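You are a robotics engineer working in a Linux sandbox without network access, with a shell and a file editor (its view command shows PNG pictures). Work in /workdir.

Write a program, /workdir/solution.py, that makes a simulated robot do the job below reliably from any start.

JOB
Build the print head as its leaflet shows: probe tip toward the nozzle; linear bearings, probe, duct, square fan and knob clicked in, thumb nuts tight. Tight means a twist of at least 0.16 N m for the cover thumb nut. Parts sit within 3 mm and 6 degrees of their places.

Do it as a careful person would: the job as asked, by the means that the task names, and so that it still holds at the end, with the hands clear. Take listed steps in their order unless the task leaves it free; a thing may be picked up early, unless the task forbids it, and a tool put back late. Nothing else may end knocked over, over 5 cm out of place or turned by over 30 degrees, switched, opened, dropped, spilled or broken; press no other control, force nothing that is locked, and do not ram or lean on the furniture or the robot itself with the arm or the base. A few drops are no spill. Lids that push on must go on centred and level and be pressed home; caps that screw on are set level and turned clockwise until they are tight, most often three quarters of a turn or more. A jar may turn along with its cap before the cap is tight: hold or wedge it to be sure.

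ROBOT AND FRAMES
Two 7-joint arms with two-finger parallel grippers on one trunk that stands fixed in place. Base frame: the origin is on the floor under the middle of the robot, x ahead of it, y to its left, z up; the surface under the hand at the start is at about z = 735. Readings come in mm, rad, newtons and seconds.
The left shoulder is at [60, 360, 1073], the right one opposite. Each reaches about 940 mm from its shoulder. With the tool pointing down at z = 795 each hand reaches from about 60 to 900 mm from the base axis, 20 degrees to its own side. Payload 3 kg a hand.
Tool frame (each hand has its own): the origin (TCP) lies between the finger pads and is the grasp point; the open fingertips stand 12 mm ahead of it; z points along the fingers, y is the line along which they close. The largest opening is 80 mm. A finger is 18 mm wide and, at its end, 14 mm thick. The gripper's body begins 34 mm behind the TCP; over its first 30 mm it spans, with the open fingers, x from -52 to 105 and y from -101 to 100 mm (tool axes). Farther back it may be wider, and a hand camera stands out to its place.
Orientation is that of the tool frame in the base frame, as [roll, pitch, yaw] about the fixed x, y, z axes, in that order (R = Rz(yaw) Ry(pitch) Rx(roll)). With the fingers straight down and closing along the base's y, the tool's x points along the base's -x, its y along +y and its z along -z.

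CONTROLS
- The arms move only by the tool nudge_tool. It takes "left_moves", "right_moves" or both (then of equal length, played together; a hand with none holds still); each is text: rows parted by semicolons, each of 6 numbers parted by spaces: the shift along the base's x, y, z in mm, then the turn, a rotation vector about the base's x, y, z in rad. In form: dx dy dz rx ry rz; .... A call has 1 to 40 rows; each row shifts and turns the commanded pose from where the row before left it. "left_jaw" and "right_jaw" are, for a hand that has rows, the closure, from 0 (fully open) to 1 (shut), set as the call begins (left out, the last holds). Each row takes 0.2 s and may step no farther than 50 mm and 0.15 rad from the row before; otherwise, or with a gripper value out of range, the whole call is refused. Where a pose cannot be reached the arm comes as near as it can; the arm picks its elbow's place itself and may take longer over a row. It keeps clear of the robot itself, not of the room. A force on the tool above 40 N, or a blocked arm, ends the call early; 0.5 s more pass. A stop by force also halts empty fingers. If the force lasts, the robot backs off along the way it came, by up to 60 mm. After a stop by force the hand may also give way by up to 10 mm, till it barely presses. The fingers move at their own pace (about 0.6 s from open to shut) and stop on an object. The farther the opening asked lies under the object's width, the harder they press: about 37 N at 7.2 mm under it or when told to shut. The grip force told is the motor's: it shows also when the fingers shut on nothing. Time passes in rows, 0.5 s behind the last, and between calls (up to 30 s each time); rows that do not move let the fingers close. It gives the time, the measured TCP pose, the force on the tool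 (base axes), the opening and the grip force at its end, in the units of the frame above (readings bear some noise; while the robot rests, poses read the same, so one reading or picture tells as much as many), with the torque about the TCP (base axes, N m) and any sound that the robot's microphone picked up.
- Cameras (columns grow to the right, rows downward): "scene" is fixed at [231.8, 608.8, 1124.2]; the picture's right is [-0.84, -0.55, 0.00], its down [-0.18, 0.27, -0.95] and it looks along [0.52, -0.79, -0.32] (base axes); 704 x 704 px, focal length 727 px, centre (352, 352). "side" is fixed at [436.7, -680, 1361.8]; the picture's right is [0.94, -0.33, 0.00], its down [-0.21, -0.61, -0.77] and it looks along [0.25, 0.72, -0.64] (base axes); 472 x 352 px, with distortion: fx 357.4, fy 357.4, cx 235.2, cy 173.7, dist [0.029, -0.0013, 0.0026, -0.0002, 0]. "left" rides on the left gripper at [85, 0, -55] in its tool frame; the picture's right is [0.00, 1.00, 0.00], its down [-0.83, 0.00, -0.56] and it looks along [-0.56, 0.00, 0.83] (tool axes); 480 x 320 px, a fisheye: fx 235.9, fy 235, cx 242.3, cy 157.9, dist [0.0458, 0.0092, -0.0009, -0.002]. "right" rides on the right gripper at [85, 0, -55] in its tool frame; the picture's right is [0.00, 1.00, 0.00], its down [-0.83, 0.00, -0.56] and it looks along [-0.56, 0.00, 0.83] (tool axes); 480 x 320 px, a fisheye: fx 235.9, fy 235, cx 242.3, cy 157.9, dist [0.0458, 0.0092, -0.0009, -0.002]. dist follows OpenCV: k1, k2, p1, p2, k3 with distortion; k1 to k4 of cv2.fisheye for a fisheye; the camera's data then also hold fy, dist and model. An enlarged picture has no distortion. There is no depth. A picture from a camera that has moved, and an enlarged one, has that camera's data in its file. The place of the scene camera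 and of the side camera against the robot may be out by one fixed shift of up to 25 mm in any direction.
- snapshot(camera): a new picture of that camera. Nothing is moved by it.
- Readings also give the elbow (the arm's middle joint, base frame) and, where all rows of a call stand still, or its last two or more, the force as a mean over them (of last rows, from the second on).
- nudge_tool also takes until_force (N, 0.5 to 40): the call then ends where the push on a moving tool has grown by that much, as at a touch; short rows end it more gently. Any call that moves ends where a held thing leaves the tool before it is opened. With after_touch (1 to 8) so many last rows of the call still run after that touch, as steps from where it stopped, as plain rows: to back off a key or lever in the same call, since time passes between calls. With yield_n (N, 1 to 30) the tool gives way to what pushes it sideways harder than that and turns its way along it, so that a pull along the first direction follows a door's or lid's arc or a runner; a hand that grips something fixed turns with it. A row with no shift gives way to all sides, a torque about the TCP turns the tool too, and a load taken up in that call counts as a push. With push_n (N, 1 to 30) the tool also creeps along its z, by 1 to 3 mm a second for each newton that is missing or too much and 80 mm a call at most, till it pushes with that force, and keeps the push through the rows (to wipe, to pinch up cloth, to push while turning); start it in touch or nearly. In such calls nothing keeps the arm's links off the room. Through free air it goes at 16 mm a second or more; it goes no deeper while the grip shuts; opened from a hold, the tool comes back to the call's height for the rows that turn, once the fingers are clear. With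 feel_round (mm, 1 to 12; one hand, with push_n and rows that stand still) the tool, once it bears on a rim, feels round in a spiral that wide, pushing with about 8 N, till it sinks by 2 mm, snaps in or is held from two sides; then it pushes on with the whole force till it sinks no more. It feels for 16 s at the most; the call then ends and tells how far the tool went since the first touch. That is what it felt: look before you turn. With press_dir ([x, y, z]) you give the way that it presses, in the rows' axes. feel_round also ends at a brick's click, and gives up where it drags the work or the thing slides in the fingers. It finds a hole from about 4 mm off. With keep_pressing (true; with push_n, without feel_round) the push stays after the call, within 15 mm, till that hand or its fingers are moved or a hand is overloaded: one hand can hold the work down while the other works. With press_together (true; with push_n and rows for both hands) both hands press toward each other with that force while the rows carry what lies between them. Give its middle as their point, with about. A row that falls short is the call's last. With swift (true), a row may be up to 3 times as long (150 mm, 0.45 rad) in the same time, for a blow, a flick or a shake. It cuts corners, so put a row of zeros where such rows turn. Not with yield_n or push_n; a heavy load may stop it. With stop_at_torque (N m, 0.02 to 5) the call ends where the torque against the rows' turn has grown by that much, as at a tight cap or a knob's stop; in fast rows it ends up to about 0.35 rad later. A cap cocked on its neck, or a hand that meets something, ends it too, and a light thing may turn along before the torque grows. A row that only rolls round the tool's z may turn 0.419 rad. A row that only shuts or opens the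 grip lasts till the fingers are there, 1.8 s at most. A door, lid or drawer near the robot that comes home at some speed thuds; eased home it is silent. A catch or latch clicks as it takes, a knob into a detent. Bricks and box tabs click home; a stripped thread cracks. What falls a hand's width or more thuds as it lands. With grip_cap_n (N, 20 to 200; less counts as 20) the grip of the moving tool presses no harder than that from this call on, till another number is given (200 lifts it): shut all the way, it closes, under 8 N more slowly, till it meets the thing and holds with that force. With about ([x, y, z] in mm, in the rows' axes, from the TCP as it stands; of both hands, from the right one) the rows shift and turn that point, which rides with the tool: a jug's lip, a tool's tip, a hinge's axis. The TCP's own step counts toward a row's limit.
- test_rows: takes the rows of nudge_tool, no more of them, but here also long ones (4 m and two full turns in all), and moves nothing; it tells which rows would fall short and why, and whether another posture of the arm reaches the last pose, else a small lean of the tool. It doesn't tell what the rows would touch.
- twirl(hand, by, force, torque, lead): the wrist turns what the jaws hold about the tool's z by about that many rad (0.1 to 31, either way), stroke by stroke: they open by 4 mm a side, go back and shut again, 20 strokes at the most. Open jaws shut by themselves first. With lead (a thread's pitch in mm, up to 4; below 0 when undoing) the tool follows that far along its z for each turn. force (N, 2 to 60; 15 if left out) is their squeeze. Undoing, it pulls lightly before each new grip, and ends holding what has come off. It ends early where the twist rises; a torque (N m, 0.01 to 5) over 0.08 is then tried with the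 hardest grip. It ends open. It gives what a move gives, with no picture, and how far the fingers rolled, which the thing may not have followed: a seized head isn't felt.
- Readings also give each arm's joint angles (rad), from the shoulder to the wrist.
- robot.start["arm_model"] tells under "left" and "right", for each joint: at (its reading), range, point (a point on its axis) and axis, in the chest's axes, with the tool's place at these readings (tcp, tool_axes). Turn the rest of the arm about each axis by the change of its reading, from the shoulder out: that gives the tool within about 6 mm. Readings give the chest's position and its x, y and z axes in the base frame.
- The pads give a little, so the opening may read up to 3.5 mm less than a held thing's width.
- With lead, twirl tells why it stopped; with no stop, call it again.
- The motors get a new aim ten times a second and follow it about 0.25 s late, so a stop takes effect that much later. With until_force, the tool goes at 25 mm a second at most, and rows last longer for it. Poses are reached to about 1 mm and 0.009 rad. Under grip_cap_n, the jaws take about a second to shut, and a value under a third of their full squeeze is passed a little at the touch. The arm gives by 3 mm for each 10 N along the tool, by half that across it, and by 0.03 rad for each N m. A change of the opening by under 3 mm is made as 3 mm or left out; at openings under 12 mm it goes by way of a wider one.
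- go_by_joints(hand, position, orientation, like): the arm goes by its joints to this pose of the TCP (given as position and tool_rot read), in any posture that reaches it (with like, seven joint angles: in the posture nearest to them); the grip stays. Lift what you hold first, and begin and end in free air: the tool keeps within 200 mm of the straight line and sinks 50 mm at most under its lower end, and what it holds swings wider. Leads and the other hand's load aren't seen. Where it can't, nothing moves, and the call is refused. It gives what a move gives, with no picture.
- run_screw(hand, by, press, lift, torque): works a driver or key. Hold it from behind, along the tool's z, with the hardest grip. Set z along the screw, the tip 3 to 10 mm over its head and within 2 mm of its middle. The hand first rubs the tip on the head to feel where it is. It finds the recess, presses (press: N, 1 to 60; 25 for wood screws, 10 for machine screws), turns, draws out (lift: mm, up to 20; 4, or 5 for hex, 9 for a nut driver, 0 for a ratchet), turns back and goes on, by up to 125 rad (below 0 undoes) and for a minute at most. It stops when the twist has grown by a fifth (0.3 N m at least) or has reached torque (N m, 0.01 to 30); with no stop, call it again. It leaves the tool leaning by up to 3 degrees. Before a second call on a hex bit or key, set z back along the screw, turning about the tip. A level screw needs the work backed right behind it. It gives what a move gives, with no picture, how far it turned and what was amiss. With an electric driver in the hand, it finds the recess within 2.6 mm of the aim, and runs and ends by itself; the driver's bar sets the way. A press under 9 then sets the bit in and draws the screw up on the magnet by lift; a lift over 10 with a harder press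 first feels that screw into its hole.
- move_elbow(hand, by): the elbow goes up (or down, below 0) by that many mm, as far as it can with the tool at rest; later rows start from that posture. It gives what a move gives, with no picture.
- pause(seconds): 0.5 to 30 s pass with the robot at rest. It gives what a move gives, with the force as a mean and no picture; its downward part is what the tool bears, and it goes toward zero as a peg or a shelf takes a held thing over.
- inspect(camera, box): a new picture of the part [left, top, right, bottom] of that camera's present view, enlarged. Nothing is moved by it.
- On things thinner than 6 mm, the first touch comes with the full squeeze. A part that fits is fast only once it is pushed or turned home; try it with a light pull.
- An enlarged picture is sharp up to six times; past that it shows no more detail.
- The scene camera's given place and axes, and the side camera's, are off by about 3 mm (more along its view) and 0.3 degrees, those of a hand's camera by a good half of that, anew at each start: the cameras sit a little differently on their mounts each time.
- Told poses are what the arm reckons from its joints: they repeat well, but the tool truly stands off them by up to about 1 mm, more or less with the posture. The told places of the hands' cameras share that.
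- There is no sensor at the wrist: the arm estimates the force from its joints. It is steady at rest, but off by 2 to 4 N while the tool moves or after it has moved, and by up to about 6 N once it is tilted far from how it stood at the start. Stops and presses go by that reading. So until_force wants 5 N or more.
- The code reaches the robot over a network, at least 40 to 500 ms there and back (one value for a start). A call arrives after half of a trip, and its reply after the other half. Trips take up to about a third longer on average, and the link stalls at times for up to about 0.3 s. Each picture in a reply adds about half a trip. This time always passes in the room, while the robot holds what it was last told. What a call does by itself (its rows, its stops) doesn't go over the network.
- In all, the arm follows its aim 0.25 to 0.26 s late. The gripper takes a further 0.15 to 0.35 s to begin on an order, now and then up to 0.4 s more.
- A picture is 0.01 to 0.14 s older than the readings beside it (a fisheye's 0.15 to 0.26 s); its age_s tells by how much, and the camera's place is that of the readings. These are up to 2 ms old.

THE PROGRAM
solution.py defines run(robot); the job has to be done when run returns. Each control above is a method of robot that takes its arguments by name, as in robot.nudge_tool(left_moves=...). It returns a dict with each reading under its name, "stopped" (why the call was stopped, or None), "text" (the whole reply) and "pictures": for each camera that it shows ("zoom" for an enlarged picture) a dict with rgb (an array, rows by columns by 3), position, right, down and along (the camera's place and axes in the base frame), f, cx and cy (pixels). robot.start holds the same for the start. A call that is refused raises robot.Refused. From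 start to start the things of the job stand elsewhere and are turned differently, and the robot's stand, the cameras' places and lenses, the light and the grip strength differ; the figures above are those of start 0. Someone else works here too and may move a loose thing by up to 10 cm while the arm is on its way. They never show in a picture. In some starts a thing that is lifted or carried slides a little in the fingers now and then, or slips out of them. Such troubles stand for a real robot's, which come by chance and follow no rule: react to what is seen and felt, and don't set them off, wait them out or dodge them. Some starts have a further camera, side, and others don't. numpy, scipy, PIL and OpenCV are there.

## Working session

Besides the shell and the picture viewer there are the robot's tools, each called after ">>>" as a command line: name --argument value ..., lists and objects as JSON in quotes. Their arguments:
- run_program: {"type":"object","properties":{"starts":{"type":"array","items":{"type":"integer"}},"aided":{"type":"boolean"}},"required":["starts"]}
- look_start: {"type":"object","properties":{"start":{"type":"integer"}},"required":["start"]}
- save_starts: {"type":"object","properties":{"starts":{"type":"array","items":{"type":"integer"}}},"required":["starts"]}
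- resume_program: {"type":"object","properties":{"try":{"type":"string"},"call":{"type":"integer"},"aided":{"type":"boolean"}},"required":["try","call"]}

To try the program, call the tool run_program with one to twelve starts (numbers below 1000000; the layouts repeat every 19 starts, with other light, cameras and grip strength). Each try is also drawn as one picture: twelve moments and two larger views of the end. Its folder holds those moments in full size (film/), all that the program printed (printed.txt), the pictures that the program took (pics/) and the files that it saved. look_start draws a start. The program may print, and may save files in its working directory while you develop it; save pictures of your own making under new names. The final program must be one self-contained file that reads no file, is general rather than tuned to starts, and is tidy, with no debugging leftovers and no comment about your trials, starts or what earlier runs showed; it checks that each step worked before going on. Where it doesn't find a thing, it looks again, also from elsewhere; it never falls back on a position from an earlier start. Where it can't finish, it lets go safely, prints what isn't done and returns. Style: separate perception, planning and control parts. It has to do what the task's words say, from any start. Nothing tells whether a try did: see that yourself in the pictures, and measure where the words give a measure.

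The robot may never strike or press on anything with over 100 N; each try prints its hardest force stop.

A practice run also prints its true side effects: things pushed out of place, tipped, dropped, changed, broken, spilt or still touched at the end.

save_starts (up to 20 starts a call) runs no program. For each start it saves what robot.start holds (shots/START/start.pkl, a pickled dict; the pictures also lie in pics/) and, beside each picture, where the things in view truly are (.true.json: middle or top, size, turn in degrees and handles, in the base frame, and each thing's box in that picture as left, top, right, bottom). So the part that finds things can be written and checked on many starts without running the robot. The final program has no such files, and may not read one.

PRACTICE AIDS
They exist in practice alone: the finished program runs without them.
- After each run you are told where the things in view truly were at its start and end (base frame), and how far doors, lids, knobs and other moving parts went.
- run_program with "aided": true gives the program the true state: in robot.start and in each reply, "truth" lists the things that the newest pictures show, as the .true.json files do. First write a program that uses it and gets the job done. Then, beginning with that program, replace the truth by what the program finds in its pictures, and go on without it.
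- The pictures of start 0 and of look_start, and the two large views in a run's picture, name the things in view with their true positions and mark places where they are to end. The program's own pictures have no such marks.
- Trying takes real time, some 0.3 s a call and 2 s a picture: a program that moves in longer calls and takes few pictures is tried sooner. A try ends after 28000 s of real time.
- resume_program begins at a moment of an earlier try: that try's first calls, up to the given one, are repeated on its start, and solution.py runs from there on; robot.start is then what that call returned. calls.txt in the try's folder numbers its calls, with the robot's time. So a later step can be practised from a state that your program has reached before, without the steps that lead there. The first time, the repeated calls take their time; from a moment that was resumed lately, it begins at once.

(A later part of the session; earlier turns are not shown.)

```bash
cd /workdir && cat src/32_find.py src/34_bench.py
```

```text
@dataclass(eq=False)
class Sighting:
    """A part, where it was seen and how well it matched."""
    kind: Kind
    pose: np.ndarray
    score: float = 0.0
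    views: int = 1

    @property
    def middle(self):
        return apply(self.pose, self.kind.shape.middle)

    @property
    def trust(self):
        """Colour and size make a match more telling."""
        return self.score + 0.3 * (self.kind.cue != 'metal') + 0.005 * self.kind.shape.radius + 0.3 * (1 - 1 / self.views)

    @property
    def is_sure(self):
        """Whether it has been seen well, and from two sides, so that it is no mere picture of a part."""
        return self.views > 1 and self.score > (0.72 if self.kind.cue == 'metal' else 0.6 if self.kind.cue == 'white' else 0.45)

    @property
    def cue_spot(self):
        return apply(self.pose, cue_of(self.kind)[0])

    def covers(self, points, margin=0.0):
        """Which points lie over the part's outline."""
        local = apply(inverse(self.pose), points)[..., :2]
        return np.all((local > self.kind.shape.low[:2] - margin) & (local < self.kind.shape.high[:2] + margin), axis=-1)


@lru_cache(maxsize=None)
def cue_of(kind):
    """The middle of a part's telling colour and the area that it covers, seen from above."""
    points = kind.shape.face_points[kind.shape.face_colours == kind.cue]
    return points.mean(0), ConvexHull(points[:, :2]).volume


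def spots(view, kind):
    """Points where a patch of about the part's colour and size shows."""
    middle, area = cue_of(kind)
    level = TABLE_Z + middle[2]
    cue = view.colours[kind.cue]
    if kind.cue == 'metal':
        blur = 0.6 * np.sqrt(area / np.pi) * view.scale_at(view.on_level(view.centre, level)) / 2
        small = cv2.resize(cue * view.relief, None, fx=0.5, fy=0.5, interpolation=cv2.INTER_AREA)
        blobs = cv2.GaussianBlur(small, (0, 0), blur) - cv2.GaussianBlur(small, (0, 0), 2.5 * blur)
        peaks = (blobs > 0.09) & (blobs == cv2.dilate(blobs, np.ones((int(2 * blur) * 2 + 1,) * 2)))
        return list(view.on_level(2 * np.argwhere(peaks)[:, ::-1] + 0.5, level))
    mask = (cue > 0.5) & (view.relief < 0.6) if kind.cue == 'white' else cue > 0.5
    outlines, _ = cv2.findContours(cv2.morphologyEx(np.uint8(mask), cv2.MORPH_OPEN, np.ones((3, 3))), cv2.RETR_LIST, cv2.CHAIN_APPROX_SIMPLE)
    patches = [cv2.moments(np.float32(view.on_level(outline[:, 0], level)[:, :2])) for outline in outlines if len(outline) > 3]
    return [np.array([m['m10'] / m['m00'], m['m01'] / m['m00'], level]) for m in patches if 0.4 * area < m['m00'] < 1.6 * area + 200]


def bare_round(view, points):
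    """How much bare table shows round the outline of these points."""
    pixels = view.project(points)
    outward = unit(circle(1.0, sides=48))
    outline = pixels[np.argmax(outward @ pixels.T, axis=1)]
    ring = np.concatenate([outline + outward * gap * view.scale_at(points[0]) for gap in (5, 9)])
    ring = ring[view.shows(view.on_level(ring, TABLE_Z))]
    return float(sample(view.colours['table'], ring[None]).mean()) if len(ring) else 0.0


def sightings(view, kind):
    """Everything in a view that may be this part, lying on the table."""
    middle, _ = cue_of(kind)
    room = lay(circle(np.linalg.norm(kind.shape.corners - middle, axis=1).max()), 0)
    found = [sight(view, kind, spot) for spot in spots(view, kind) if bare_round(view, spot + room) > 0.6]
    for part in found:
        outline = apply(part.pose, kind.shape.corners)
        part.score *= bare_round(view, outline) * view.shows(outline).mean()
    return found


def along_streaks(views, shape, T):
    """Turns a lying rod until it runs along the streaks of light on it."""
    turns = sorted(np.linspace(-0.25, 0.25, 51), key=abs)
    return T @ level_pose(yaw=turns[np.argmax(sum(streakiness(view, shape, T, 0.15, turns) for view in views))])


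def fit_lying(views, kind, T, slack, height_spread=0.01):
    """Fits the pose of a part that lies level."""
    reaches = (2.5 * slack, 1.5 * slack, slack)
    T = refine(views, kind.shape, T, (3, 3, height_spread, 1e-4, 1e-4, 0.1 if kind.turns else 1e-4), reaches=reaches)
    if kind.shape.axis:
        T = refine(views, kind.shape, along_streaks(views, kind.shape, T), (3, 3, height_spread, 1e-4, 1e-4, 1e-4), reaches=reaches)
    return T


def sight(view, kind, spot, reach=None):
    """The best pose on the table for a part whose telling colour is near `spot`."""
    shape, (middle, _) = kind.shape, cue_of(kind)
    slack = 0.5 + shape.radius / 50
    reach = reach or 4 + shape.radius / 4
    poses = [level_pose(*spot[:2], TABLE_Z, yaw) @ level_pose(*-middle[:2]) for yaw in kind.yaws(3 * slack / shape.radius)]
    found = [fit_lying([view], kind, T, slack) for T in search([view], shape, poses, shift_grid(reach, 1.2 * slack), slack, 3)]
    best = max(found, key=lambda T: score(view, shape, T) * bare_round(view, apply(T, shape.corners)))
    return Sighting(kind, best, score(view, shape, best))


def fit_closely(high, low, kind, T):
    """Fits a lying part, which the high view shows at T, to a close view from the side as well."""
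    T = search([low], kind.shape, [T], shift_grid(2.4, 0.3), 0.3)[0]
    return fit_lying([high, low], kind, T, 0.5, 0.5 if kind.shape.axis else 1.0)


def sight_carriage(view, kind, near):
    """The carriage, with what is built on it, where the most teal shows round a point."""
    pixels = np.argwhere(view.colours['teal'][::3, ::3] > 0.5)[:, ::-1] * 3
    points = view.on_level(pixels, TABLE_Z + 8)
    for radius in (170, 130, 110, 110, 110):
        close = points[np.linalg.norm((points - near)[:, :2], axis=1) < radius]
        if len(close) < 30:
            return Sighting(kind, pose(near))
        near = np.append(cv2.minAreaRect(np.float32(close[:, :2]))[0], TABLE_Z) if radius < 130 else close.mean(0)
    return sight(view, kind, near)


def fit_flat(views, shape, T, reaches=(2.0, 1.4, 1.0, 0.7, 0.5)):
    T = refine(views, shape, T, (2, 2, 1, 1e-4, 1e-4, 0.02), reaches=reaches)
    return level_pose(*T[:3, 3], yaw_of(T))


def fit_swivelled(view, shape, T, pivot):
    """The pose of a thing that may have been turned a little, clockwise, about an upright axis through the pivot."""
    poses = [turned_about(pivot, -turn * UP) @ T for turn in np.arange(0, 0.37, 0.03)]
    return fit_flat([view], shape, search([view], shape, poses, shift_grid(3, 1), 1.2)[0])


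def fit_held(view, kind, grip, tool, held):
    """A held part's pose in the tool's frame, which is `held` unless it has slid, and how well that matches.

    One view tells little of the distance, so a small miss is put down to the height at which the part was gripped.
    """
    shape = kind.shape
    swivel = 0.05 if grip.width < 6 else 0.01 if kind.turns else 1e-4
    kept = refine([view], shape, tool @ held, (0.05, 0.7, 0.7, 0.01, 0.02, swivel), tool)
    slack = 0.3 + shape.radius / 70
    poses = [tool @ pose(turn=(0, pitch, 0)) @ held for pitch in np.linspace(-0.3, 0.3, 13)]
    slid = [refine([view], shape, T, (1, 0.7, 1, 0.01, 0.03, swivel), tool)
            for T in search([view], shape, poses, shift_grid(10, 1.3 * slack, tool[:3, [0, 2]].T), slack, 2)]
    scores = [score(view, shape, T) for T in [kept] + slid]
    best = np.argmax(scores) if max(scores) > scores[0] + 0.12 else 0
    return inverse(tool) @ ([kept] + slid)[best], scores[best]


def fit_seated(views, kind, target):
    """The pose of a part that should be at the target."""
    T = refine(views, kind.shape, target, (0.4, 0.4, 2, 0.02, 0.02, 0.02 if kind.turns else 1e-4), reaches=(3, 2, 1.4, 1.0, 0.7, 0.5))
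    return Sighting(kind, T, min(score(view, kind.shape, T) for view in views))


def strange_spots(views, kind, known, place, count=4):
    """Points round a place at which all views show a part's colour where none of the known things has it."""
    grid = np.array([shift_grid(130, 3) + (*place[:2], TABLE_Z + height) for height in np.arange(4, 76, 3)])
    alike = ('metal', 'black', 'white') if kind.cue in ('metal', 'black', 'white') else (kind.cue,)
    merit = np.ones(grid.shape[:2])
    for view in views:
        cue = view.colours[kind.cue].copy()
        for points in (apply(T, points) for shape, T in known for points, colour in shape.solids if colour in alike):
            cv2.fillConvexPoly(cue, cv2.convexHull(np.int32(view.project(points))), 0)
        cue = cv2.erode(cue, np.ones((7, 7))) * view.relief if kind.cue == 'metal' else cv2.morphologyEx(cue, cv2.MORPH_OPEN, np.ones((5, 5)))
        blobs = cv2.GaussianBlur(cue, (0, 0), 0.6 * np.sqrt(cue_of(kind)[1] / np.pi) * view.scale_at(grid[0].mean(0)))
        merit *= sample(np.pad(blobs, 1), view.project(grid) + 1) + 0.03
    found = []
    while len(found) < count and merit.max() > 0.09 ** len(views):
        found.append(grid.reshape(-1, 3)[merit.argmax()])
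        merit[np.linalg.norm(grid - found[-1], axis=2) < kind.shape.radius + 10] = 0
    return found


def sight_fallen(views, kind, spot):
    """The best pose, however tilted, for a part whose telling colour is at `spot`. The upright is held a little likelier."""
    shape, (middle, _) = kind.shape, cue_of(kind)
    cube = np.array(list(itertools.product(range(-2, 3), repeat=3)))
    poses = [pose(spot) @ turn @ pose(-middle) for turn in kind.tumbles(0.4)]
    for step, count in ((0.4, 24), (0.2, 12), (0.1, 8)):
        slack = 0.4 + step * shape.radius / 6
        best = search(views, shape, poses, 1.5 * slack * cube, slack, count)
        poses = [T @ turned_about(shape.middle, turn * step / 3) for T in best for turn in cube[np.abs(cube).max(1) < 2]]
    fits = [kind.righted(refine(views, shape, T, (2, 2, 2, 0.1, 0.1, 0.1), pose(apply(T, shape.middle)))) for T in best]
    found = [Sighting(kind, T, np.mean(sorted(score(view, shape, T) for view in views)[1:]), len(views)) for T in fits]
    return max(found, key=lambda part: part.score + 0.05 * part.pose[2, 2])


def fine_pattern(view):
    """Three layers: where the picture shows the room, its fine detail at an even contrast, and where it shows bare table."""
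    pixels = np.stack(np.meshgrid(*(np.arange(2, side, 4) for side in view.size)), -1)
    free = view.shows(view.camera[:3, 3] + 400 * view.rays(pixels.reshape(-1, 2))).reshape(pixels.shape[:2])
    free &= np.linalg.norm((pixels - view.centre) / view.size, axis=2) < 0.6
    free = cv2.resize(cv2.erode(np.uint8(free), np.ones((5, 5))), tuple(view.size))
    grey = np.log(view.image.mean(2) + 5)
    fine = grey - cv2.GaussianBlur(grey, (0, 0), 3)
    fine /= np.sqrt(cv2.GaussianBlur(fine ** 2, (0, 0), 4) + (3 * np.median(np.abs(fine))) ** 2 + 1e-6)
    return np.dstack([free, fine * free, view.colours['table'] * free]).astype(np.float32)


def clutter_in(views, centre):
    """Points on whatever stands on the table, each at the height at which wide views from many places agree."""
    patterns = [fine_pattern(view) for view in views]
    grid = np.stack(np.meshgrid(np.arange(-360, 400, 20), np.arange(-560, 560, 20)), -1) + centre[:2]

    def layers_at(height):
        points = np.insert(grid, 2, TABLE_Z + height, axis=2)
        maps = [cv2.resize(np.float32(view.project(points)), None, fx=10, fy=10) for view in views]
        return np.moveaxis([sample(pattern, pixels) for pattern, pixels in zip(patterns, maps)], 3, 0)

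    def agreement(height):
        shown, fine, _ = layers_at(height)
        pairs = np.maximum(shown.sum(0) * (shown.sum(0) - 1), 9)
        return cv2.GaussianBlur((fine.sum(0) ** 2 - (fine ** 2).sum(0)) / pairs, (0, 0), 2.5)[::3, ::3]

    heights = np.arange(0, 280, 4.0)
    match = np.array([agreement(height).ravel() for height in heights])
    best, height = match.max(0), heights[match.argmax(0)]
    places = cv2.resize(grid, None, fx=10, fy=10)[::3, ::3].reshape(-1, 2)
    height[(best < 0.22) | outshone(views, np.c_[places, TABLE_Z + height], best)] = 0
    shown, _, table = layers_at(0).sum(1)[:, ::3, ::3].reshape(3, -1)
    return np.c_[places, TABLE_Z + height][table <= np.where(height > 12, 0.9, 0.15) * shown]


def outshone(views, points, merits):
    """Which points have, in most views, a much better one on their line of sight."""
    votes = np.zeros(len(points))
    for view in views:
        shown = view.shows(points)
        columns, rows = view.project(points[shown]).round().astype(int).T
        best = np.zeros(view.size[::-1], np.float32)
        np.maximum.at(best, (rows, columns), merits[shown])
        votes[shown] += np.sign(cv2.dilate(best, np.ones((5, 5)))[rows, columns] - 1.25 * merits[shown])
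    return votes >= 0


LIKELY = 0.42   # the least score at which a part counts as seen


@lru_cache(maxsize=None)
def head_with(seats):
    """The carriage and the parts in these seats, as one kind of thing."""
    things = [(CARRIAGE.shape, np.eye(4))] + [(seat.kind.shape, seat.pose) for seat in seats]
    return Kind('head', joined(things), 'teal', 1, []) if seats else CARRIAGE


@dataclass
class Bench:
    """What is known of the things on the table."""
    carriage: np.ndarray = None
    seated: list = field(default_factory=list)
    loose: list = field(default_factory=list)
    clutter: np.ndarray = field(default_factory=lambda: np.zeros((0, 3)))
    ground: list = field(default_factory=list)      # points where things were seen lying, so that there is table

    def open_seats(self):
        return [seat for seat in SEATS if seat not in self.seated]

    def mounted(self):
        return [(seat.kind.shape, self.carriage @ seat.pose) for seat in self.seated]

    def built(self):
        return [] if self.carriage is None else [(CARRIAGE.shape, self.carriage)] + self.mounted()

    def head(self):
        return head_with(tuple(self.seated))

    def things(self, but=None):
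        built = [] if but is not None and but.kind is CARRIAGE else self.built()
        return built + [(part.kind.shape, part.pose) for part in self.parts() if part is not but]

    def obstacles(self, but=None):
        """Points on the kit's things."""
        return np.concatenate([np.zeros((0, 3))] + [apply(T, outer_points(shape)) for shape, T in self.things(but)])

    def note(self, found):
        """Takes in the sightings of one view. Of those that share a place, the most trusted stays."""
        before = list(self.loose)
        for new in found:
            if new.score < LIKELY or Sighting(CARRIAGE, self.carriage).covers(new.middle):
                continue
            old = next((old for old in before if old.kind is new.kind and np.linalg.norm(old.middle - new.middle) < 5), None)
            if old is None:
                self.loose.append(new)
                continue
            before.remove(old)
            old.views += 1
            if new.score > old.score:
                old.pose, old.score = new.pose, new.score
        kept = []
        for part in sorted(self.loose, key=lambda part: -part.trust):
            if not any(other.covers(part.middle, 5) or part.covers(other.middle, 5) for other in kept):
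                kept.append(part)
        self.loose = kept

    def candidates(self, kind):
        return sorted((part for part in self.loose if part.kind is kind), key=lambda part: -part.trust)

    def parts(self):
        """The most trusted sightings, as many of each kind as are still to be mounted."""
        wanted = [seat.kind for seat in self.open_seats()]
        return [part for kind in KINDS for part in self.candidates(kind)[:wanted.count(kind)] if part.trust > 0.8]

    def note_clutter(self, points):
        """Keeps those points that are not on the kit's own things."""
        things = [Sighting(CARRIAGE, self.carriage)] + self.parts()
        self.clutter = points[~np.any([thing.covers(points, 12) for thing in things], axis=0)]
        self.ground = np.concatenate([apply(thing.pose, thing.kind.shape.corners)[:, :2] for thing in things])
```

```bash
cd /workdir && cat src/40_reach.py src/42_plan.py
```

```text
# =====================================================================================
# Planning
# =====================================================================================

DOWN = np.diag([-1.0, 1.0, -1.0])
WRIST_BACK, WRIST_ASIDE = 207.0, 88.0   # from the TCP to the wrist's centre
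WRIST_NEAR, WRIST_FAR = 225.0, 708.0    # how far that centre may be from the shoulder
ROLL_SPARE = 0.12                       # what is left unused at each end of the last joint's range


def tool_pose(point, heading=0.0, lean=0.0):
    """The tool pointing down. At heading 0 the camera is on the robot's side; a lean above 0 raises the camera."""
    return pose(point, (0, 0, heading)) @ pose(turn=DOWN) @ pose(turn=(0, lean, 0))


class Reach:
    """What one arm can reach, reckoned with the elbow up."""

    def __init__(self, chest, model):
        self.shoulder = apply(chest, model['point'][0])
        self.roll_sense = -np.sign(np.dot(model['axis'][-1], model['tool_axes'][2]))
        self.roll_middle = self.roll_sense * np.mean(model['range'][-1])
        self.roll_half = np.ptp(model['range'][-1]) / 2 - ROLL_SPARE

    def bearing(self, point):
        return np.arctan2(*(point - self.shoulder)[1::-1])

    def split(self, T):
        """A tool pose's heading, counted the way that the wrist can turn, and its lean as a rotation vector."""
        axis = -T[:3, 2]
        lean = unit(np.cross(UP, axis)) * np.arccos(np.clip(axis[2], -1, 1))
        heading = yaw_of(pose(turn=-lean) @ T @ pose(turn=DOWN))
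        middle = self.bearing(T[:3, 3]) + self.roll_middle
        return middle + wrap(heading - middle), lean

    def margin(self, T):
        """How far a tool pose is within reach, in mm; the roll counts 100 mm a radian."""
        out = T[:3, :3].T @ (T[:3, 3] - WRIST_BACK * T[:3, 2] - self.shoulder)
        distance = np.hypot(np.hypot(out[0], out[1]) - WRIST_ASIDE, out[2])
        roll = wrap(np.arctan2(-out[1], -out[0]) - self.roll_middle)
        return min(distance - WRIST_NEAR, WRIST_FAR - distance, 100 * (self.roll_half - abs(roll)))

    def path(self, A, B, step=45.0, turn=0.14):
        """Poses from A to B, the last being B."""
        (heading_a, lean_a), (heading_b, lean_b) = self.split(A), self.split(B)
        swing = 1.05 * np.hypot(heading_b - heading_a, np.linalg.norm(lean_b - lean_a)) + 0.3 * np.linalg.norm(lean_b - lean_a)
        count = int(max(1, np.ceil(gap_between(A, B) / step), np.ceil(swing / turn)))
        return [pose(A[:3, 3] + s * (B - A)[:3, 3], lean_a + s * (lean_b - lean_a))
                @ tool_pose((0, 0, 0), heading_a + s * (heading_b - heading_a)) for s in np.arange(1, count + 1) / count]

    def vantage(self, mount, target, distance, slant=0.3, swing=0.0):
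        """A tool pose from which the camera looks at the target.

        As far as the reach allows, it looks `slant` off straight down, from `swing` off the shoulder's side.
        """
        squint = np.arctan2(-mount[0, 2], mount[2, 2])
        options = []
        for more_slant, more_swing, aside in itertools.product(np.arange(-0.6, 0.61, 0.1), np.arange(-1.5, 1.51, 0.3), (0.0, 0.25)):
            T = tool_pose((0, 0, 0), self.bearing(target) + swing + more_swing, squint - aside - slant - more_slant)
            camera = T @ mount @ pose(turn=(aside, 0, 0))
            T = shifted(T, target - apply(camera, (0, 0, distance)))
            lacking = max(0.0, 20 - self.margin(T)) + max(0.0, TABLE_Z + 100 - T[2, 3])
            options.append((lacking + abs(more_slant) + 0.3 * abs(more_swing) + 0.5 * aside, T))
        best = min(options, key=lambda option: option[0])[1]
        inward = unit((self.shoulder - best[:3, 3]) * (1, 1, 0))
        return max((shifted(best, pull * inward) for pull in range(0, 300, 20)), key=lambda T: min(self.margin(T), 15))

    def overlooks(self, mount, tool, target):
        """Tool poses in reach, turned like `tool`, from which the camera has the target steeply below it; the best first."""
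        options = []
        for distance, slant in itertools.product((180, 200, 240, 280), np.arange(0.25, 0.7, 0.05)):
            slant += max(0.0, -tool[2, 0])
            camera = target + distance * (np.cos(slant) * UP + np.sin(slant) * unit(tool[:3, 0] * (1, 1, 0)))
            T = shifted(tool, camera - (tool @ mount)[:3, 3])
            options.append(shifted(T, max(0.0, target[2] + 75 - T[2, 3], TABLE_Z + 95 - T[2, 3]) * UP))
        return [T for T in options if self.margin(T) > 6] + [shifted(tool, 90 * UP)]


@lru_cache(maxsize=None)
def outer_points(shape):
    """Points all over a shape's top and sides, for collision checks."""
    points = np.r_[shape.corners, shape.edge_points, shape.face_points[shape.face_normals[:, 2] > -0.5]]
    points = points[np.argsort(-points[:, 2], kind='stable')]
    return points[np.unique(np.round(points / (2, 2, 5)), axis=0, return_index=True)[1]]


def hand_clearance(tool, opening, points, enough=20.0):
    """How far the hand stays from the points, and its camera from the table, up to `enough`."""
    local = apply(inverse(tool), points)
    gaps = [enough, apply(tool, HAND_CAMERA.corners)[:, 2].min() - TABLE_Z]
    for shape in (hand_shape(round(opening)), HAND_CAMERA):
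        near = local[np.all((local > shape.low - enough) & (local < shape.high + enough), axis=1)]
        if len(near):
            gaps.append(shape.clearance(near).min())
    return min(gaps)


@dataclass(frozen=True)
class Hold:
    """A grip, with the side that the camera is on and the hand's lean."""
    grip: Grip
    flipped: bool
    lean: float

    @cached_property
    def tool(self):
        """The tool's pose in the part's frame."""
        dip = max(12 * np.cos(self.lean) + 6 * abs(np.sin(self.lean)), 9 * np.cos(self.lean) + 9 * abs(np.sin(self.lean)))
        heading = self.grip.closing - np.pi / 2 + np.pi * self.flipped
        return tool_pose((self.grip.x, self.grip.y, self.grip.tips + dip), heading, self.lean)


FULL_OPENING = 80.0
LEANS = (0.0, 0.15, -0.15, 0.3, -0.3, 0.45, -0.45)
TAKE_PLAYS = (14.0, 6.0)    # how much wider than a part the fingers open to take it
PUT_PLAY = 4.0              # and to let it go


def holds_of(kind):
    flips = (False,) if kind.turns != 1 and all(grip.x == grip.y == 0 for grip in kind.grips) else (False, True)
    return [Hold(grip, flipped, lean) for grip in kind.grips for flipped in flips for lean in LEANS]


@dataclass
class Stance:
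    """One way to have a hold at one place."""
    twin: np.ndarray    # which of the part's like poses it is for
    play: float
    cost: float


@dataclass
class Carry:
    """How one arm takes a part from one place to another."""
    side: str
    hold: Hold
    take: Stance
    put: Stance
    cost: float


@dataclass
class Rescue:
    """How one arm takes a part that lies awkwardly, and how it holds it to lay it down as upright as it can."""
    side: str
    take: np.ndarray
    opening: float
    held: np.ndarray
    put: np.ndarray     # the tool's pose for laying the part down round the origin
    cost: float


def lowest_of_hand(tool):
    return apply(tool, np.r_[hand_shape(40).corners, HAND_CAMERA.corners])[:, 2].min()


def righting(kind, held):
    """The tool pose that lays a held part down most nearly upright, round the origin, and the tilt that is left."""
    options = []
    for lean in np.arange(-0.6, 1.3, 0.05):
        tool = tool_pose((0, 0, 0), 0.0, lean)
        corners = apply(tool @ held, kind.shape.corners)
        tool = shifted(tool, -np.append(corners.mean(0)[:2], corners[:, 2].min()))
        drop = max(0.0, -lowest_of_hand(tool))
        options.append((kind.tilt(tool @ held) + 0.1 * abs(lean) + (drop / 8) ** 2, shifted(tool, drop * UP)))
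    return min(options, key=lambda option: option[0])[::-1]


def round_about(points, place, radius):
    return points[np.linalg.norm((points - place)[:, :2], axis=1) < radius]


class Planner:
    """Chooses arms, holds, ways and free places."""

    def __init__(self, reaches, bench):
        self.reaches, self.bench = reaches, bench
        self.failed = []    # the arm and hold of each carry that went wrong in this step
        self.rescued = []   # the tool poses with which a rescue has been tried

    def pose_cost(self, side, tool, opening, obstacles, clutter, room):
        """How awkward a tool pose is; infinite if it is impossible. `room` is the clearance wished for."""
        reach = self.reaches[side]
        margin = min(reach.margin(tool), reach.margin(shifted(tool, 60 * UP)))
        clearance = hand_clearance(tool, opening, obstacles, room) if margin > 4 else 0
        if clearance <= 0:
            return np.inf
        crowding = 1 - max(-8, hand_clearance(tool, opening, clutter, 16)) / 16
        return 2 * (1 - clearance / room) ** 2 + np.exp(-margin / 15) + 2.5 * crowding ** 2

    def stances(self, kind, T, obstacles, plays, room, among=None):
        """For each arm and hold, the best way to hold a part that is at T."""
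        near = [round_about(points, T[:3, 3], 200) for points in (obstacles, self.bench.clutter)]
        best = {}
        for side, hold in itertools.product(self.reaches, holds_of(kind)) if among is None else among:
            for extra, play in enumerate(plays):
                costs = [self.pose_cost(side, T @ twin @ hold.tool, hold.grip.width + play, *near, room) for twin in kind.twins]
                if min(costs) < np.inf:
                    best[side, hold] = Stance(kind.twins[np.argmin(costs)], play, min(costs) + extra)
                    break
        return best

    def best_carry(self, takes, puts):
        carries = [Carry(side, hold, takes[side, hold], put, hold.grip.cost + 3 * abs(hold.lean) + takes[side, hold].cost
                         + put.cost + 0.3 * self.failed.count((side, hold)) ** 2)
                   for (side, hold), put in puts.items() if (side, hold) in takes]
        return min(carries, key=lambda carry: carry.cost, default=None)

    def takes(self, part, T=None, among=None):
        return self.stances(part.kind, part.pose if T is None else T, self.bench.obstacles(but=part), TAKE_PLAYS, 12.0, among)

    def puts(self, part, seat):
        target = shifted(self.bench.carriage @ seat.pose, seat.slide * UP)
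        return self.stances(part.kind, target, self.bench.obstacles(but=part), (PUT_PLAY,), 2.0)

    def carry_to_seat(self, part, seat):
        puts = self.puts(part, seat)
        return self.best_carry(self.takes(part, among=puts), puts)

    def carry_to_table(self, part, target):
        takes = self.takes(part)
        return self.best_carry(takes, self.takes(part, target, takes))

    def free_places(self, part, wish, keep_off=np.zeros((0, 3)), count=3):
        """A few places on the table with room for a part. wish(place) is what else speaks against a place."""
        low, high = self.bench.ground.min(0), self.bench.ground.max(0)
        places = np.stack(np.meshgrid(np.arange(low[0], high[0], 15), np.arange(low[1], high[1], 15)), -1).reshape(-1, 2)
        places = places[Delaunay(self.bench.ground).find_simplex(places) >= 0]
        things = np.r_[self.bench.obstacles(but=part), self.bench.clutter, keep_off]
        room = cKDTree(things[:, :2]).query(places)[0] - part.kind.shape.radius
        places, room = lay(places[room > 8], TABLE_Z), room[room > 8]
        chosen = []
        for k in np.argsort([wish(place) - min(gap, 45) / 15 for place, gap in zip(places, room)]):
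            if len(chosen) < count and all(np.linalg.norm(places[k] - other) > 60 for other in chosen):
                chosen.append(places[k])
        return chosen

    def stretch(self, place):
        """How much the arms have to stretch for a place on the table, from 0 up."""
        margins = [reach.margin(tool_pose(place + 30 * UP, reach.bearing(place))) for reach in self.reaches.values()]
        return sum(max(0.0, 1 - margin / 65) ** 2 for margin in margins)

    def relay(self, part, takes, seat=None, keep_off=np.zeros((0, 3))):
        """The cost, pose and carry for laying a part on a free place, from which it can go on to its seat."""
        puts = seat and self.puts(part, seat)
        options = []
        for place in self.free_places(part, lambda place: 2 * self.stretch(place) + np.linalg.norm(place - part.middle) / 400, keep_off):
            for yaw in part.kind.yaws(np.pi / 4):
                target = level_pose(*place, yaw) @ level_pose(*-part.kind.shape.middle[:2])
                stances = self.takes(part, target)
                legs = [self.best_carry(takes, stances)] + ([self.best_carry(stances, puts)] if seat else [])
                if all(legs):
                    options.append((sum(leg.cost for leg in legs), target, legs[0]))
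        return min(options, key=lambda option: option[0], default=(np.inf, None, None))

    def rescues(self, part, grip, heading, obstacles, clutter):
        """The ways to take a part by one grip, with fingers that close level at a heading and so squeeze it into line."""
        closing = tool_pose((0, 0, 0), heading)[:3, 1]
        poses = [part.pose @ twin for twin in part.kind.twins]
        axes = [(T @ level_pose(yaw=grip.closing))[:3, 0] for T in poses]
        fits = np.abs(np.dot(axes, closing))
        for k in np.flatnonzero(fits > max(0.8, fits.max() - 1e-6))[:2 if grip.x else 1]:
            skew = np.cross(axes[k], closing) * np.sign(axes[k] @ closing)
            centre = apply(poses[k], (grip.x, grip.y, grip.tips + 4))
            for side, lean in itertools.product(self.reaches, (0.0, -0.2, 0.3, -0.4, 0.55, 0.8)):
                for bite, play in itertools.product((7, 3, 0), TAKE_PLAYS):
                    tool = tool_pose(centre, heading, lean) @ pose((0, 0, bite - 12))
                    opening = min(grip.width + 18 * np.linalg.norm(skew) + play, FULL_OPENING)
                    cost = self.pose_cost(side, tool, opening, obstacles, clutter, 4.0) if lowest_of_hand(tool) > TABLE_Z else np.inf
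                    if cost < np.inf:
                        held = inverse(tool) @ turned_about(centre, skew) @ poses[k]
                        put, tilt = righting(part.kind, held)
                        cost += 6 * skew @ skew + 3 * tilt + 0.5 * abs(lean) + (7 - bite) ** 2 / 30
                        cost += sum(gap_between(tool, T) < 8 and angle_between(tool, T) < 0.4 for T in self.rescued)
                        yield Rescue(side, tool, opening, held, put, cost)

    def rescue(self, part):
        """The best way to take a part that lies awkwardly, and the tool pose that lays it on a free place."""
        others = self.bench.obstacles(but=part)
        own = apply(part.pose, np.r_[part.kind.shape.corners, part.kind.shape.face_points])
        near = [round_about(points, part.middle, 200) for points in (np.r_[others, own], self.bench.clutter)]
        ways = [way for grip in part.kind.grips for heading in np.arange(24) * np.pi / 12 for way in self.rescues(part, grip, heading, *near)]
        best = min(ways, key=lambda way: way.cost, default=None)
        places = self.free_places(part, lambda place: 2 * self.stretch(place) + np.linalg.norm(place - part.middle) / 400)
        if not ways or not places:
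            return None, None
        puts = [level_pose(*place, heading) @ best.put for place in places for heading in np.arange(12) * np.pi / 6]
        return best, min(puts, key=lambda T: self.pose_cost(best.side, shifted(T, 3 * UP), best.opening, others, self.bench.clutter, 12.0))

    def overlook(self, side, mount, tool, target):
        """Where to look down on a target from, clear of what stands round it."""
        return max(self.reaches[side].overlooks(mount, tool, target), key=lambda T: hand_clearance(T, FULL_OPENING, self.bench.clutter))

    def handy_pose(self):
        """A pose for the carriage that both arms reach well, with few parts in the way."""
        now = self.bench.carriage
        table, clutter = Delaunay(self.bench.ground), cKDTree(np.r_[self.bench.clutter, np.zeros((1, 3))][:, :2])
        options = []
        for shift in shift_grid(160, 10):
            place = (now[:3, 3] + shift) * (1, 1, 0) + TABLE_Z * UP
            cost = 25 * self.stretch(place) + np.linalg.norm(shift) / 100
            if cost < 5 and table.find_simplex(place[:2]) >= 0 and clutter.query(place[:2])[0] > 105:
                for turn in (-0.4, -0.2, 0.0, 0.2, 0.4):
                    T = level_pose(*place, yaw_of(now) + turn)
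                    options.append((cost + abs(turn) + len(self.in_the_way(T)), T))
        return min(options, key=lambda option: option[0], default=(0, None))[1]

    def in_the_way(self, carriage):
        outline = Sighting(CARRIAGE, carriage)
        return [part for part in self.bench.parts() if outline.covers(apply(part.pose, part.kind.shape.corners), 22).any()]

    def way(self, side, start, goal, opening, load=None, but=None):
        """Goals that lead up, across and down, as low as the things on the table allow. `load` are points in the tool's frame."""
        obstacles = np.r_[self.bench.obstacles(but), self.bench.clutter]
        for height in np.r_[np.arange(min(start[2, 3], goal[2, 3]), TABLE_Z + 180, 12), TABLE_Z + 180]:
            goals = [shifted(T, max(0.0, height - T[2, 3]) * UP) for T in (start, goal)]
            if all(passes(T, obstacles, opening, load) for T in self.reaches[side].path(*goals, 20.0, 0.2)[:-1]):
                break
        return goals + [goal]

    def lowest_free(self, tool_at, heights, opening):
        """The first of the heights at which the hand, at tool_at(height), is clear of the kit's things."""
        obstacles = self.bench.obstacles()
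        return next((height for height in heights if hand_clearance(tool_at(height), opening, obstacles) > -0.3), heights[-1])

    def upright_at(self, side, point, heading, obstacles):
        """The best pose for shut fingers that point down at a point, and its cost."""
        poses = [tool_pose(point + 12 * UP, heading + turn, lean) for turn in np.arange(-3.1, 3.15, 0.1) for lean in LEANS[:3]]
        near = [round_about(points[points[:, 2] > point[2] + 1], point, 160) for points in (obstacles, self.bench.clutter)]
        costs = [self.pose_cost(side, T, 0, *near, 4.0) + 0.2 * abs(self.reaches[side].split(T)[0] - heading)
                 + 5 * (np.pi - tilt_of(T)) for T in poses]
        return poses[np.argmin(costs)], min(costs)

    def stroke(self, side, point, opening):
        """The widest range of headings through which an upright tool can turn at a point: its high and low end."""
        reach = self.reaches[side]
        headings = reach.bearing(point) + reach.roll_middle + np.arange(-2.6, 2.61, 0.1)
        clutter = round_about(self.bench.clutter, point, 150)
        for room in (8, 0, -100):
            poses = [tool_pose(point, heading) for heading in headings]
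            free = [reach.margin(T) > 4 and hand_clearance(T, opening, clutter) > room for T in poses]
            runs = [[heading for heading, _ in run] for ok, run in itertools.groupby(zip(headings, free), lambda pair: pair[1]) if ok]
            widest = max(runs, key=len, default=[0.0])
            if len(widest) > 15:
                break
        return widest[-1], widest[0]


def passes(tool, obstacles, opening, load):
    if load is not None:
        points = apply(tool, load)
        if np.all((obstacles > points.min(0) - 12) & (obstacles < points.max(0) + 12), axis=1).any():
            return False
    return hand_clearance(tool, opening, obstacles[obstacles[:, 2] > tool[2, 3] - 60], 14.0) >= 14
```

```bash
cd /workdir && cat src/50_arm.py src/55_hands.py
```

```text
# =====================================================================================
# Control
# =====================================================================================


class Trouble(Exception):
    """A step did not go as it should."""


class CarriageLost(Trouble):
    """The carriage is not where it was."""


def as_rows(start, poses):
    steps = [np.r_[(B - A)[:3, 3], turn_between(A, B)] for A, B in zip([start] + poses, poses)]
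    return '; '.join(' '.join(f'{value:.5f}' for value in step) for step in steps)


class Arm:
    """One arm with its gripper and camera.

    `tool` is the measured pose and `aim` the commanded one, round which the measured pose scatters.
    """

    def __init__(self, robot, side):
        self.robot, self.side = robot, side
        start = robot.start
        self.reach = Reach(pose(start['chest position'], np.array(start['chest axes']).T), start['arm_model'][side])
        self.sounds = []
        self.read(start)
        self.lens = View(start['pictures'][side])
        self.mount = inverse(self.tool) @ self.lens.told
        self.mount_error = np.eye(4)
        self.usual_table = None
        outward = np.sign(self.reach.shoulder[1])
        self.rest = tool_pose(self.reach.shoulder + (290, 210 * outward, -30), 0.3 * outward)

    def read(self, reply):
        turn = Rotation.from_euler('xyz', reply[f'{self.side}_tool_rot']).as_matrix()
        self.aim = self.tool = pose(reply[f'{self.side}_position'], turn)
        self.twist = reply[f'{self.side}_moment'][2]
        self.opening = reply[f'{self.side}_grip_width']
        self.squeeze = reply[f'{self.side}_gripper_force']
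        self.elbow = reply[f'{self.side}_elbow']
        self.stopped = reply.get('stopped')
        if reply.get('heard'):
            self.sounds.append(reply['heard'])

    @property
    def is_holding(self):
        return self.opening > 2 and self.squeeze > 8

    def is_at(self, goal):
        return gap_between(self.tool, goal) < 2.5 and angle_between(self.tool, goal) < 0.03

    def nudge(self, poses, opening=None, **options):
        """Sends the tool through the poses. Tells whether it was stopped on the way."""
        if opening is not None:
            options[f'{self.side}_jaw'] = float(np.clip(1 - opening / FULL_OPENING, 0, 1))
        options[f'{self.side}_moves'] = as_rows(self.aim, poses)
        self.read(self.robot.nudge_tool(**options))
        if not self.stopped:
            self.aim = poses[-1]
        return bool(self.stopped)

    def go(self, *goals, step=45.0, opening=None):
        """Moves through free air by way of the goals."""
        legs = [(A, B) for A, B in zip([self.aim, *goals], goals) if not np.allclose(A, B)]
        poses = [T for A, B in legs for T in self.reach.path(A, B, step)] or [goals[-1]]
        for first in range(0, len(poses), 40):
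            leg = poses[first:first + 40]
            self.nudge(leg, opening)
            for lagging in (True, False, True):
                if not self.stopped and not self.is_at(leg[-1]) and gap_between(self.tool, leg[-1]) < 20:
                    self.aim = self.aim if lagging else self.tool
                    self.nudge(self.reach.path(self.aim, leg[-1], step))
            if self.stopped or not self.is_at(leg[-1]):
                self.aim = self.tool
                raise Trouble(f"the {self.side} hand {self.stopped or 'fell short'}")
            self.trim(0.1)

    def trim(self, share):
        """Makes the next moves make up for a share of the present miss."""
        self.aim = blend(self.aim, self.tool, share)

    def settle(self, goal, within=0.3, tries=3):
        """Comes down on the goal, and again till the tool is centred on it."""
        for _ in range(tries):
            self.go(shifted(goal, 7 * UP), goal, step=4.0)
            miss = (self.tool - goal)[:3, 3]
            self.trim(0.6)
            if np.hypot(miss[0], miss[1]) < within and angle_between(self.tool, goal) < 0.007:
                break

    def lower(self, goal, force, step=1.5):
        """Goes down to the goal unless the push grows by `force` first. Tells whether it touched."""
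        over = shifted(goal, max(0.0, self.aim[2, 3] - goal[2, 3] - 0.5) * UP)
        step = max(step, gap_between(over, goal) / 36)
        touched = self.nudge([over] + self.reach.path(over, goal, step), until_force=force)
        level = shifted(goal, (self.tool - goal)[2, 3] * UP)
        if touched and self.is_at(level):
            self.aim = level
        elif not touched and not self.is_at(goal):
            self.nudge([level])
        return touched

    def rise(self, by, step=15.0):
        self.go(shifted(self.aim, max(by, 0.0) * UP), step=step)

    def open(self, opening):
        self.nudge([self.aim], opening)

    def release(self, opening):
        """Lets go, and opens farther while the fingers have hold of something wider."""
        self.nudge([shifted(self.aim, UP)], opening)
        while self.is_holding and self.opening > opening and opening < FULL_OPENING:
            opening += 5
            self.open(opening)

    def roll(self, point, heading, opening=None):
        """Brings the upright tool to a point and turns it to a heading."""
        headings = np.linspace(self.heading, heading, int(abs(heading - self.heading) / 0.35) + 2)[1:]
        if self.nudge([tool_pose(point, h) for h in headings], opening) and gap_between(self.tool, pose(point)) > 10:
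            raise Trouble(f'the {self.side} hand {self.stopped}')

    @property
    def heading(self):
        return self.reach.split(self.aim)[0]

    def unwind(self):
        """Brings the elbow back up if it has swung out to the side."""
        bearing = self.reach.bearing(self.tool[:3, 3])
        if abs((self.elbow - self.reach.shoulder) @ (-np.sin(bearing), np.cos(bearing), 0)) > 80:
            self.read(self.robot.move_elbow(hand=self.side, by=300))

    def view(self, picture, blockers=()):
        blockers = [(hand_shape(round(self.opening)), self.tool), *blockers]
        return View(picture, self.mount_error, blockers, self.tool @ self.mount, self.usual_table)

    def snapshot(self):
        return self.view(self.robot.snapshot(camera=self.side)['pictures'][self.side])

    def look(self, point, radius, blockers=()):
        """An enlarged picture of what lies within `radius` of a point."""
        local = apply(inverse(self.tool @ self.mount), point)
        size = self.lens.size
        half = min(max(radius * self.lens.focal[0] / np.linalg.norm(local), size[0] / 12), size[1] / 2)
        middle = np.clip(self.lens.to_pixels(local), half, size - half)
        box = [int(round(v)) for v in (*(middle - half), *(middle + half))]
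        return self.view(self.robot.inspect(camera=self.side, box=box)['pictures']['zoom'], blockers)


TILE_SPACING = np.array([170.0, 200.0, 0.0])
CALIBRATION_VIEWS = ((0.1, 0.0), (0.65, 1.0), (0.7, -0.5), (0.5, -2.0))     # slant and swing
THREE_SIDES = ((0.6, 0.9), (0.6, -1.2), (-0.15, 0.0))


class Scout:
    """Moves the arms over the table, one at a time, and keeps what is known of it up to date."""

    def __init__(self, robot):
        self.robot = robot
        self.arms = {side: Arm(robot, side) for side in ('left', 'right')}
        self.arm = self.arms['left']
        self.bench = Bench()
        self.planner = Planner({side: arm.reach for side, arm in self.arms.items()}, self.bench)
        self.surveys = 0

    def use(self, side):
        """Makes one arm the working one, with the other out of its way."""
        for arm in self.arms.values():
            if arm.side != side:
                self.park(arm)
        self.arm = self.arms[side]

    def use_nearest(self, point):
        self.use(min(self.arms.values(), key=lambda arm: np.linalg.norm(arm.reach.shoulder - point) - 60 * (arm is self.arm)).side)

    def park(self, arm):
        if gap_between(arm.tool, arm.rest) > 20:
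            self.arm = arm
            arm.rise(TABLE_Z + 130 - arm.aim[2, 3], 45)
            self.travel(arm.rest, FULL_OPENING)
            arm.unwind()

    def travel(self, goal, opening=None, load=None, but=None):
        """Moves over the things on the table to a goal, slowly where that leads near to something tall."""
        arm = self.arm
        goals = self.planner.way(arm.side, arm.aim, goal, opening or arm.opening, load, but)
        tall = self.bench.clutter[self.bench.clutter[:, 2] > TABLE_Z + 25]
        cramped = any(hand_clearance(T, FULL_OPENING, tall, 30.0) < 30 for T in goals)
        arm.go(*goals, step=15.0 if cramped else 45.0, opening=opening)

    def look_from_above(self, point, radius, distance=380, slant=0.3, swing=0.0, blockers=()):
        arm = self.arm
        for farther in (0, 40, 80, 120):
            goal = arm.reach.vantage(arm.mount, point, distance + farther, slant, swing * arm.reach.roll_sense)
            if hand_clearance(goal, arm.opening, self.bench.clutter) > 15:
                break
        self.travel(goal)
        return arm.look(point, radius, blockers)

    def carriage_places(self):
        """Where to look for the carriage: where it last was, where teal showed at the start, then all over."""
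        if self.bench.carriage is not None:
            yield self.bench.carriage[:3, 3]
        views = [View(picture) for picture in self.robot.start['pictures'].values()]
        seen = sorted((spot for view in views for spot in spots(view, CARRIAGE)), key=lambda spot: np.hypot(*spot[:2]))
        yield from [spot for spot in seen if spot[0] > 250 and np.hypot(*spot[:2]) < 900][:3]
        yield from (np.array([x, y, TABLE_Z]) for x in (420, 660) for y in (0, 260, -260))

    def find_carriage(self):
        head = self.bench.head()
        for place in self.carriage_places():
            for radius in (210, 140):
                found = sight_carriage(self.look_from_above(place, radius), head, place)
                place = found.pose[:3, 3]
                if found.score > 0.5:
                    self.bench.carriage = found.pose
                    return
                if found.score == 0:
                    break
        raise Trouble('the carriage was not found')

    def calibrate(self, side):
        """Finds how an arm's camera truly sits."""
        self.use(side)
        self.find_carriage()
        arm, middle = self.arm, self.bench.carriage[:3, 3] + 15 * UP
        views = [self.look_from_above(middle, 105, 270, slant, swing) for slant, swing in CALIBRATION_VIEWS]
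        pads = arm.look(arm.tool[:3, 3], 58)
        pads.blockers = []
        error, carriage = calibrate(views, self.bench.carriage, pads, arm.tool, arm.opening)
        for view in views:
            view.camera = view.told @ error
        if min(score(view, CARRIAGE.shape, carriage) for view in views) < 0.45:
            raise Trouble('the views of the carriage do not agree')
        arm.mount_error, arm.usual_table, self.bench.carriage = error, views[0].table_colour, carriage

    def survey(self, kinds=KINDS):
        """Looks over the table round the carriage, from other places each time."""
        first = not len(self.bench.ground)
        self.surveys += 1
        rows, columns = (3, 4) if self.surveys % 2 else (4, 5)
        middle = self.bench.carriage[:3, 3] - (40, 0, 0)
        wide = []
        for k, column in enumerate(np.arange(columns) - (columns - 1) / 2):
            for row in (np.arange(rows) - (rows - 1) / 2) * (-1) ** k:
                place = middle + TILE_SPACING * (row, column, 0)
                self.use_nearest(place)
                view = self.look_from_above(place, 135, slant=0.4 if first else 0.25)
                self.bench.note([found for kind in kinds for found in sightings(view, kind)])
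                if first:
                    wide.append(self.arm.snapshot())
        if first:
            self.bench.note_clutter(clutter_in(wide, self.bench.carriage[:3, 3]))

    def seek(self, kind, place, radius=140):
        """Looks for a part round the place where it last was."""
        place = np.array([*place[:2], TABLE_Z])
        self.bench.note(sightings(self.look_from_above(place, radius, slant=0.2, blockers=self.bench.built()), kind))

    def hunt(self, kind, place):
        """Looks from three sides for a part that has fallen near a place."""
        place = np.array([*place[:2], TABLE_Z + 15])
        self.use_nearest(place)
        self.find_carriage()

        def views_of(point, radius):
            return [self.look_from_above(point, radius, 330, slant, swing, self.bench.built()) for slant, swing in THREE_SIDES]

        found = []
        for spot in strange_spots(views_of(place, 130), kind, self.bench.things(), place):
            found.append(sight_fallen(views_of(spot, 2 * kind.shape.radius + 5), kind, spot))
            if found[-1].is_sure and found[-1].score > 0.65:
                break
        return max((part for part in found if part.score > LIKELY), key=lambda part: part.score, default=None)

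    def confirm(self, part):
        """Takes a closer look at a part that is not yet sure."""
        self.use_nearest(part.middle)
        again = sight(self.look_from_above(part.middle, part.kind.shape.radius + 40, slant=0.1), part.kind, part.cue_spot)
        again.views += np.linalg.norm(again.middle - part.middle) < 4
        self.bench.loose.remove(part)
        if again.is_sure:
            self.bench.note([again])
        else:
            around = sightings(self.arm.look(part.middle, 140, self.bench.built()), part.kind)
            self.bench.note([found for found in around if found.trust > 0.8 and not part.covers(found.middle)])

    def locate(self, kind):
        """A sure sighting of a loose part of this kind."""
        for search_again in (False, True, True):
            if search_again:
                self.survey({seat.kind for seat in self.bench.open_seats()})
            for _ in range(6):
                parts = [part for part in self.bench.candidates(kind) if part.trust > (0.6 if search_again else 0.8)]
                if not parts:
                    break
                if parts[0].is_sure:
                    return parts[0]
                self.confirm(parts[0])
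        raise Trouble(f'no {kind.name} was found')
```

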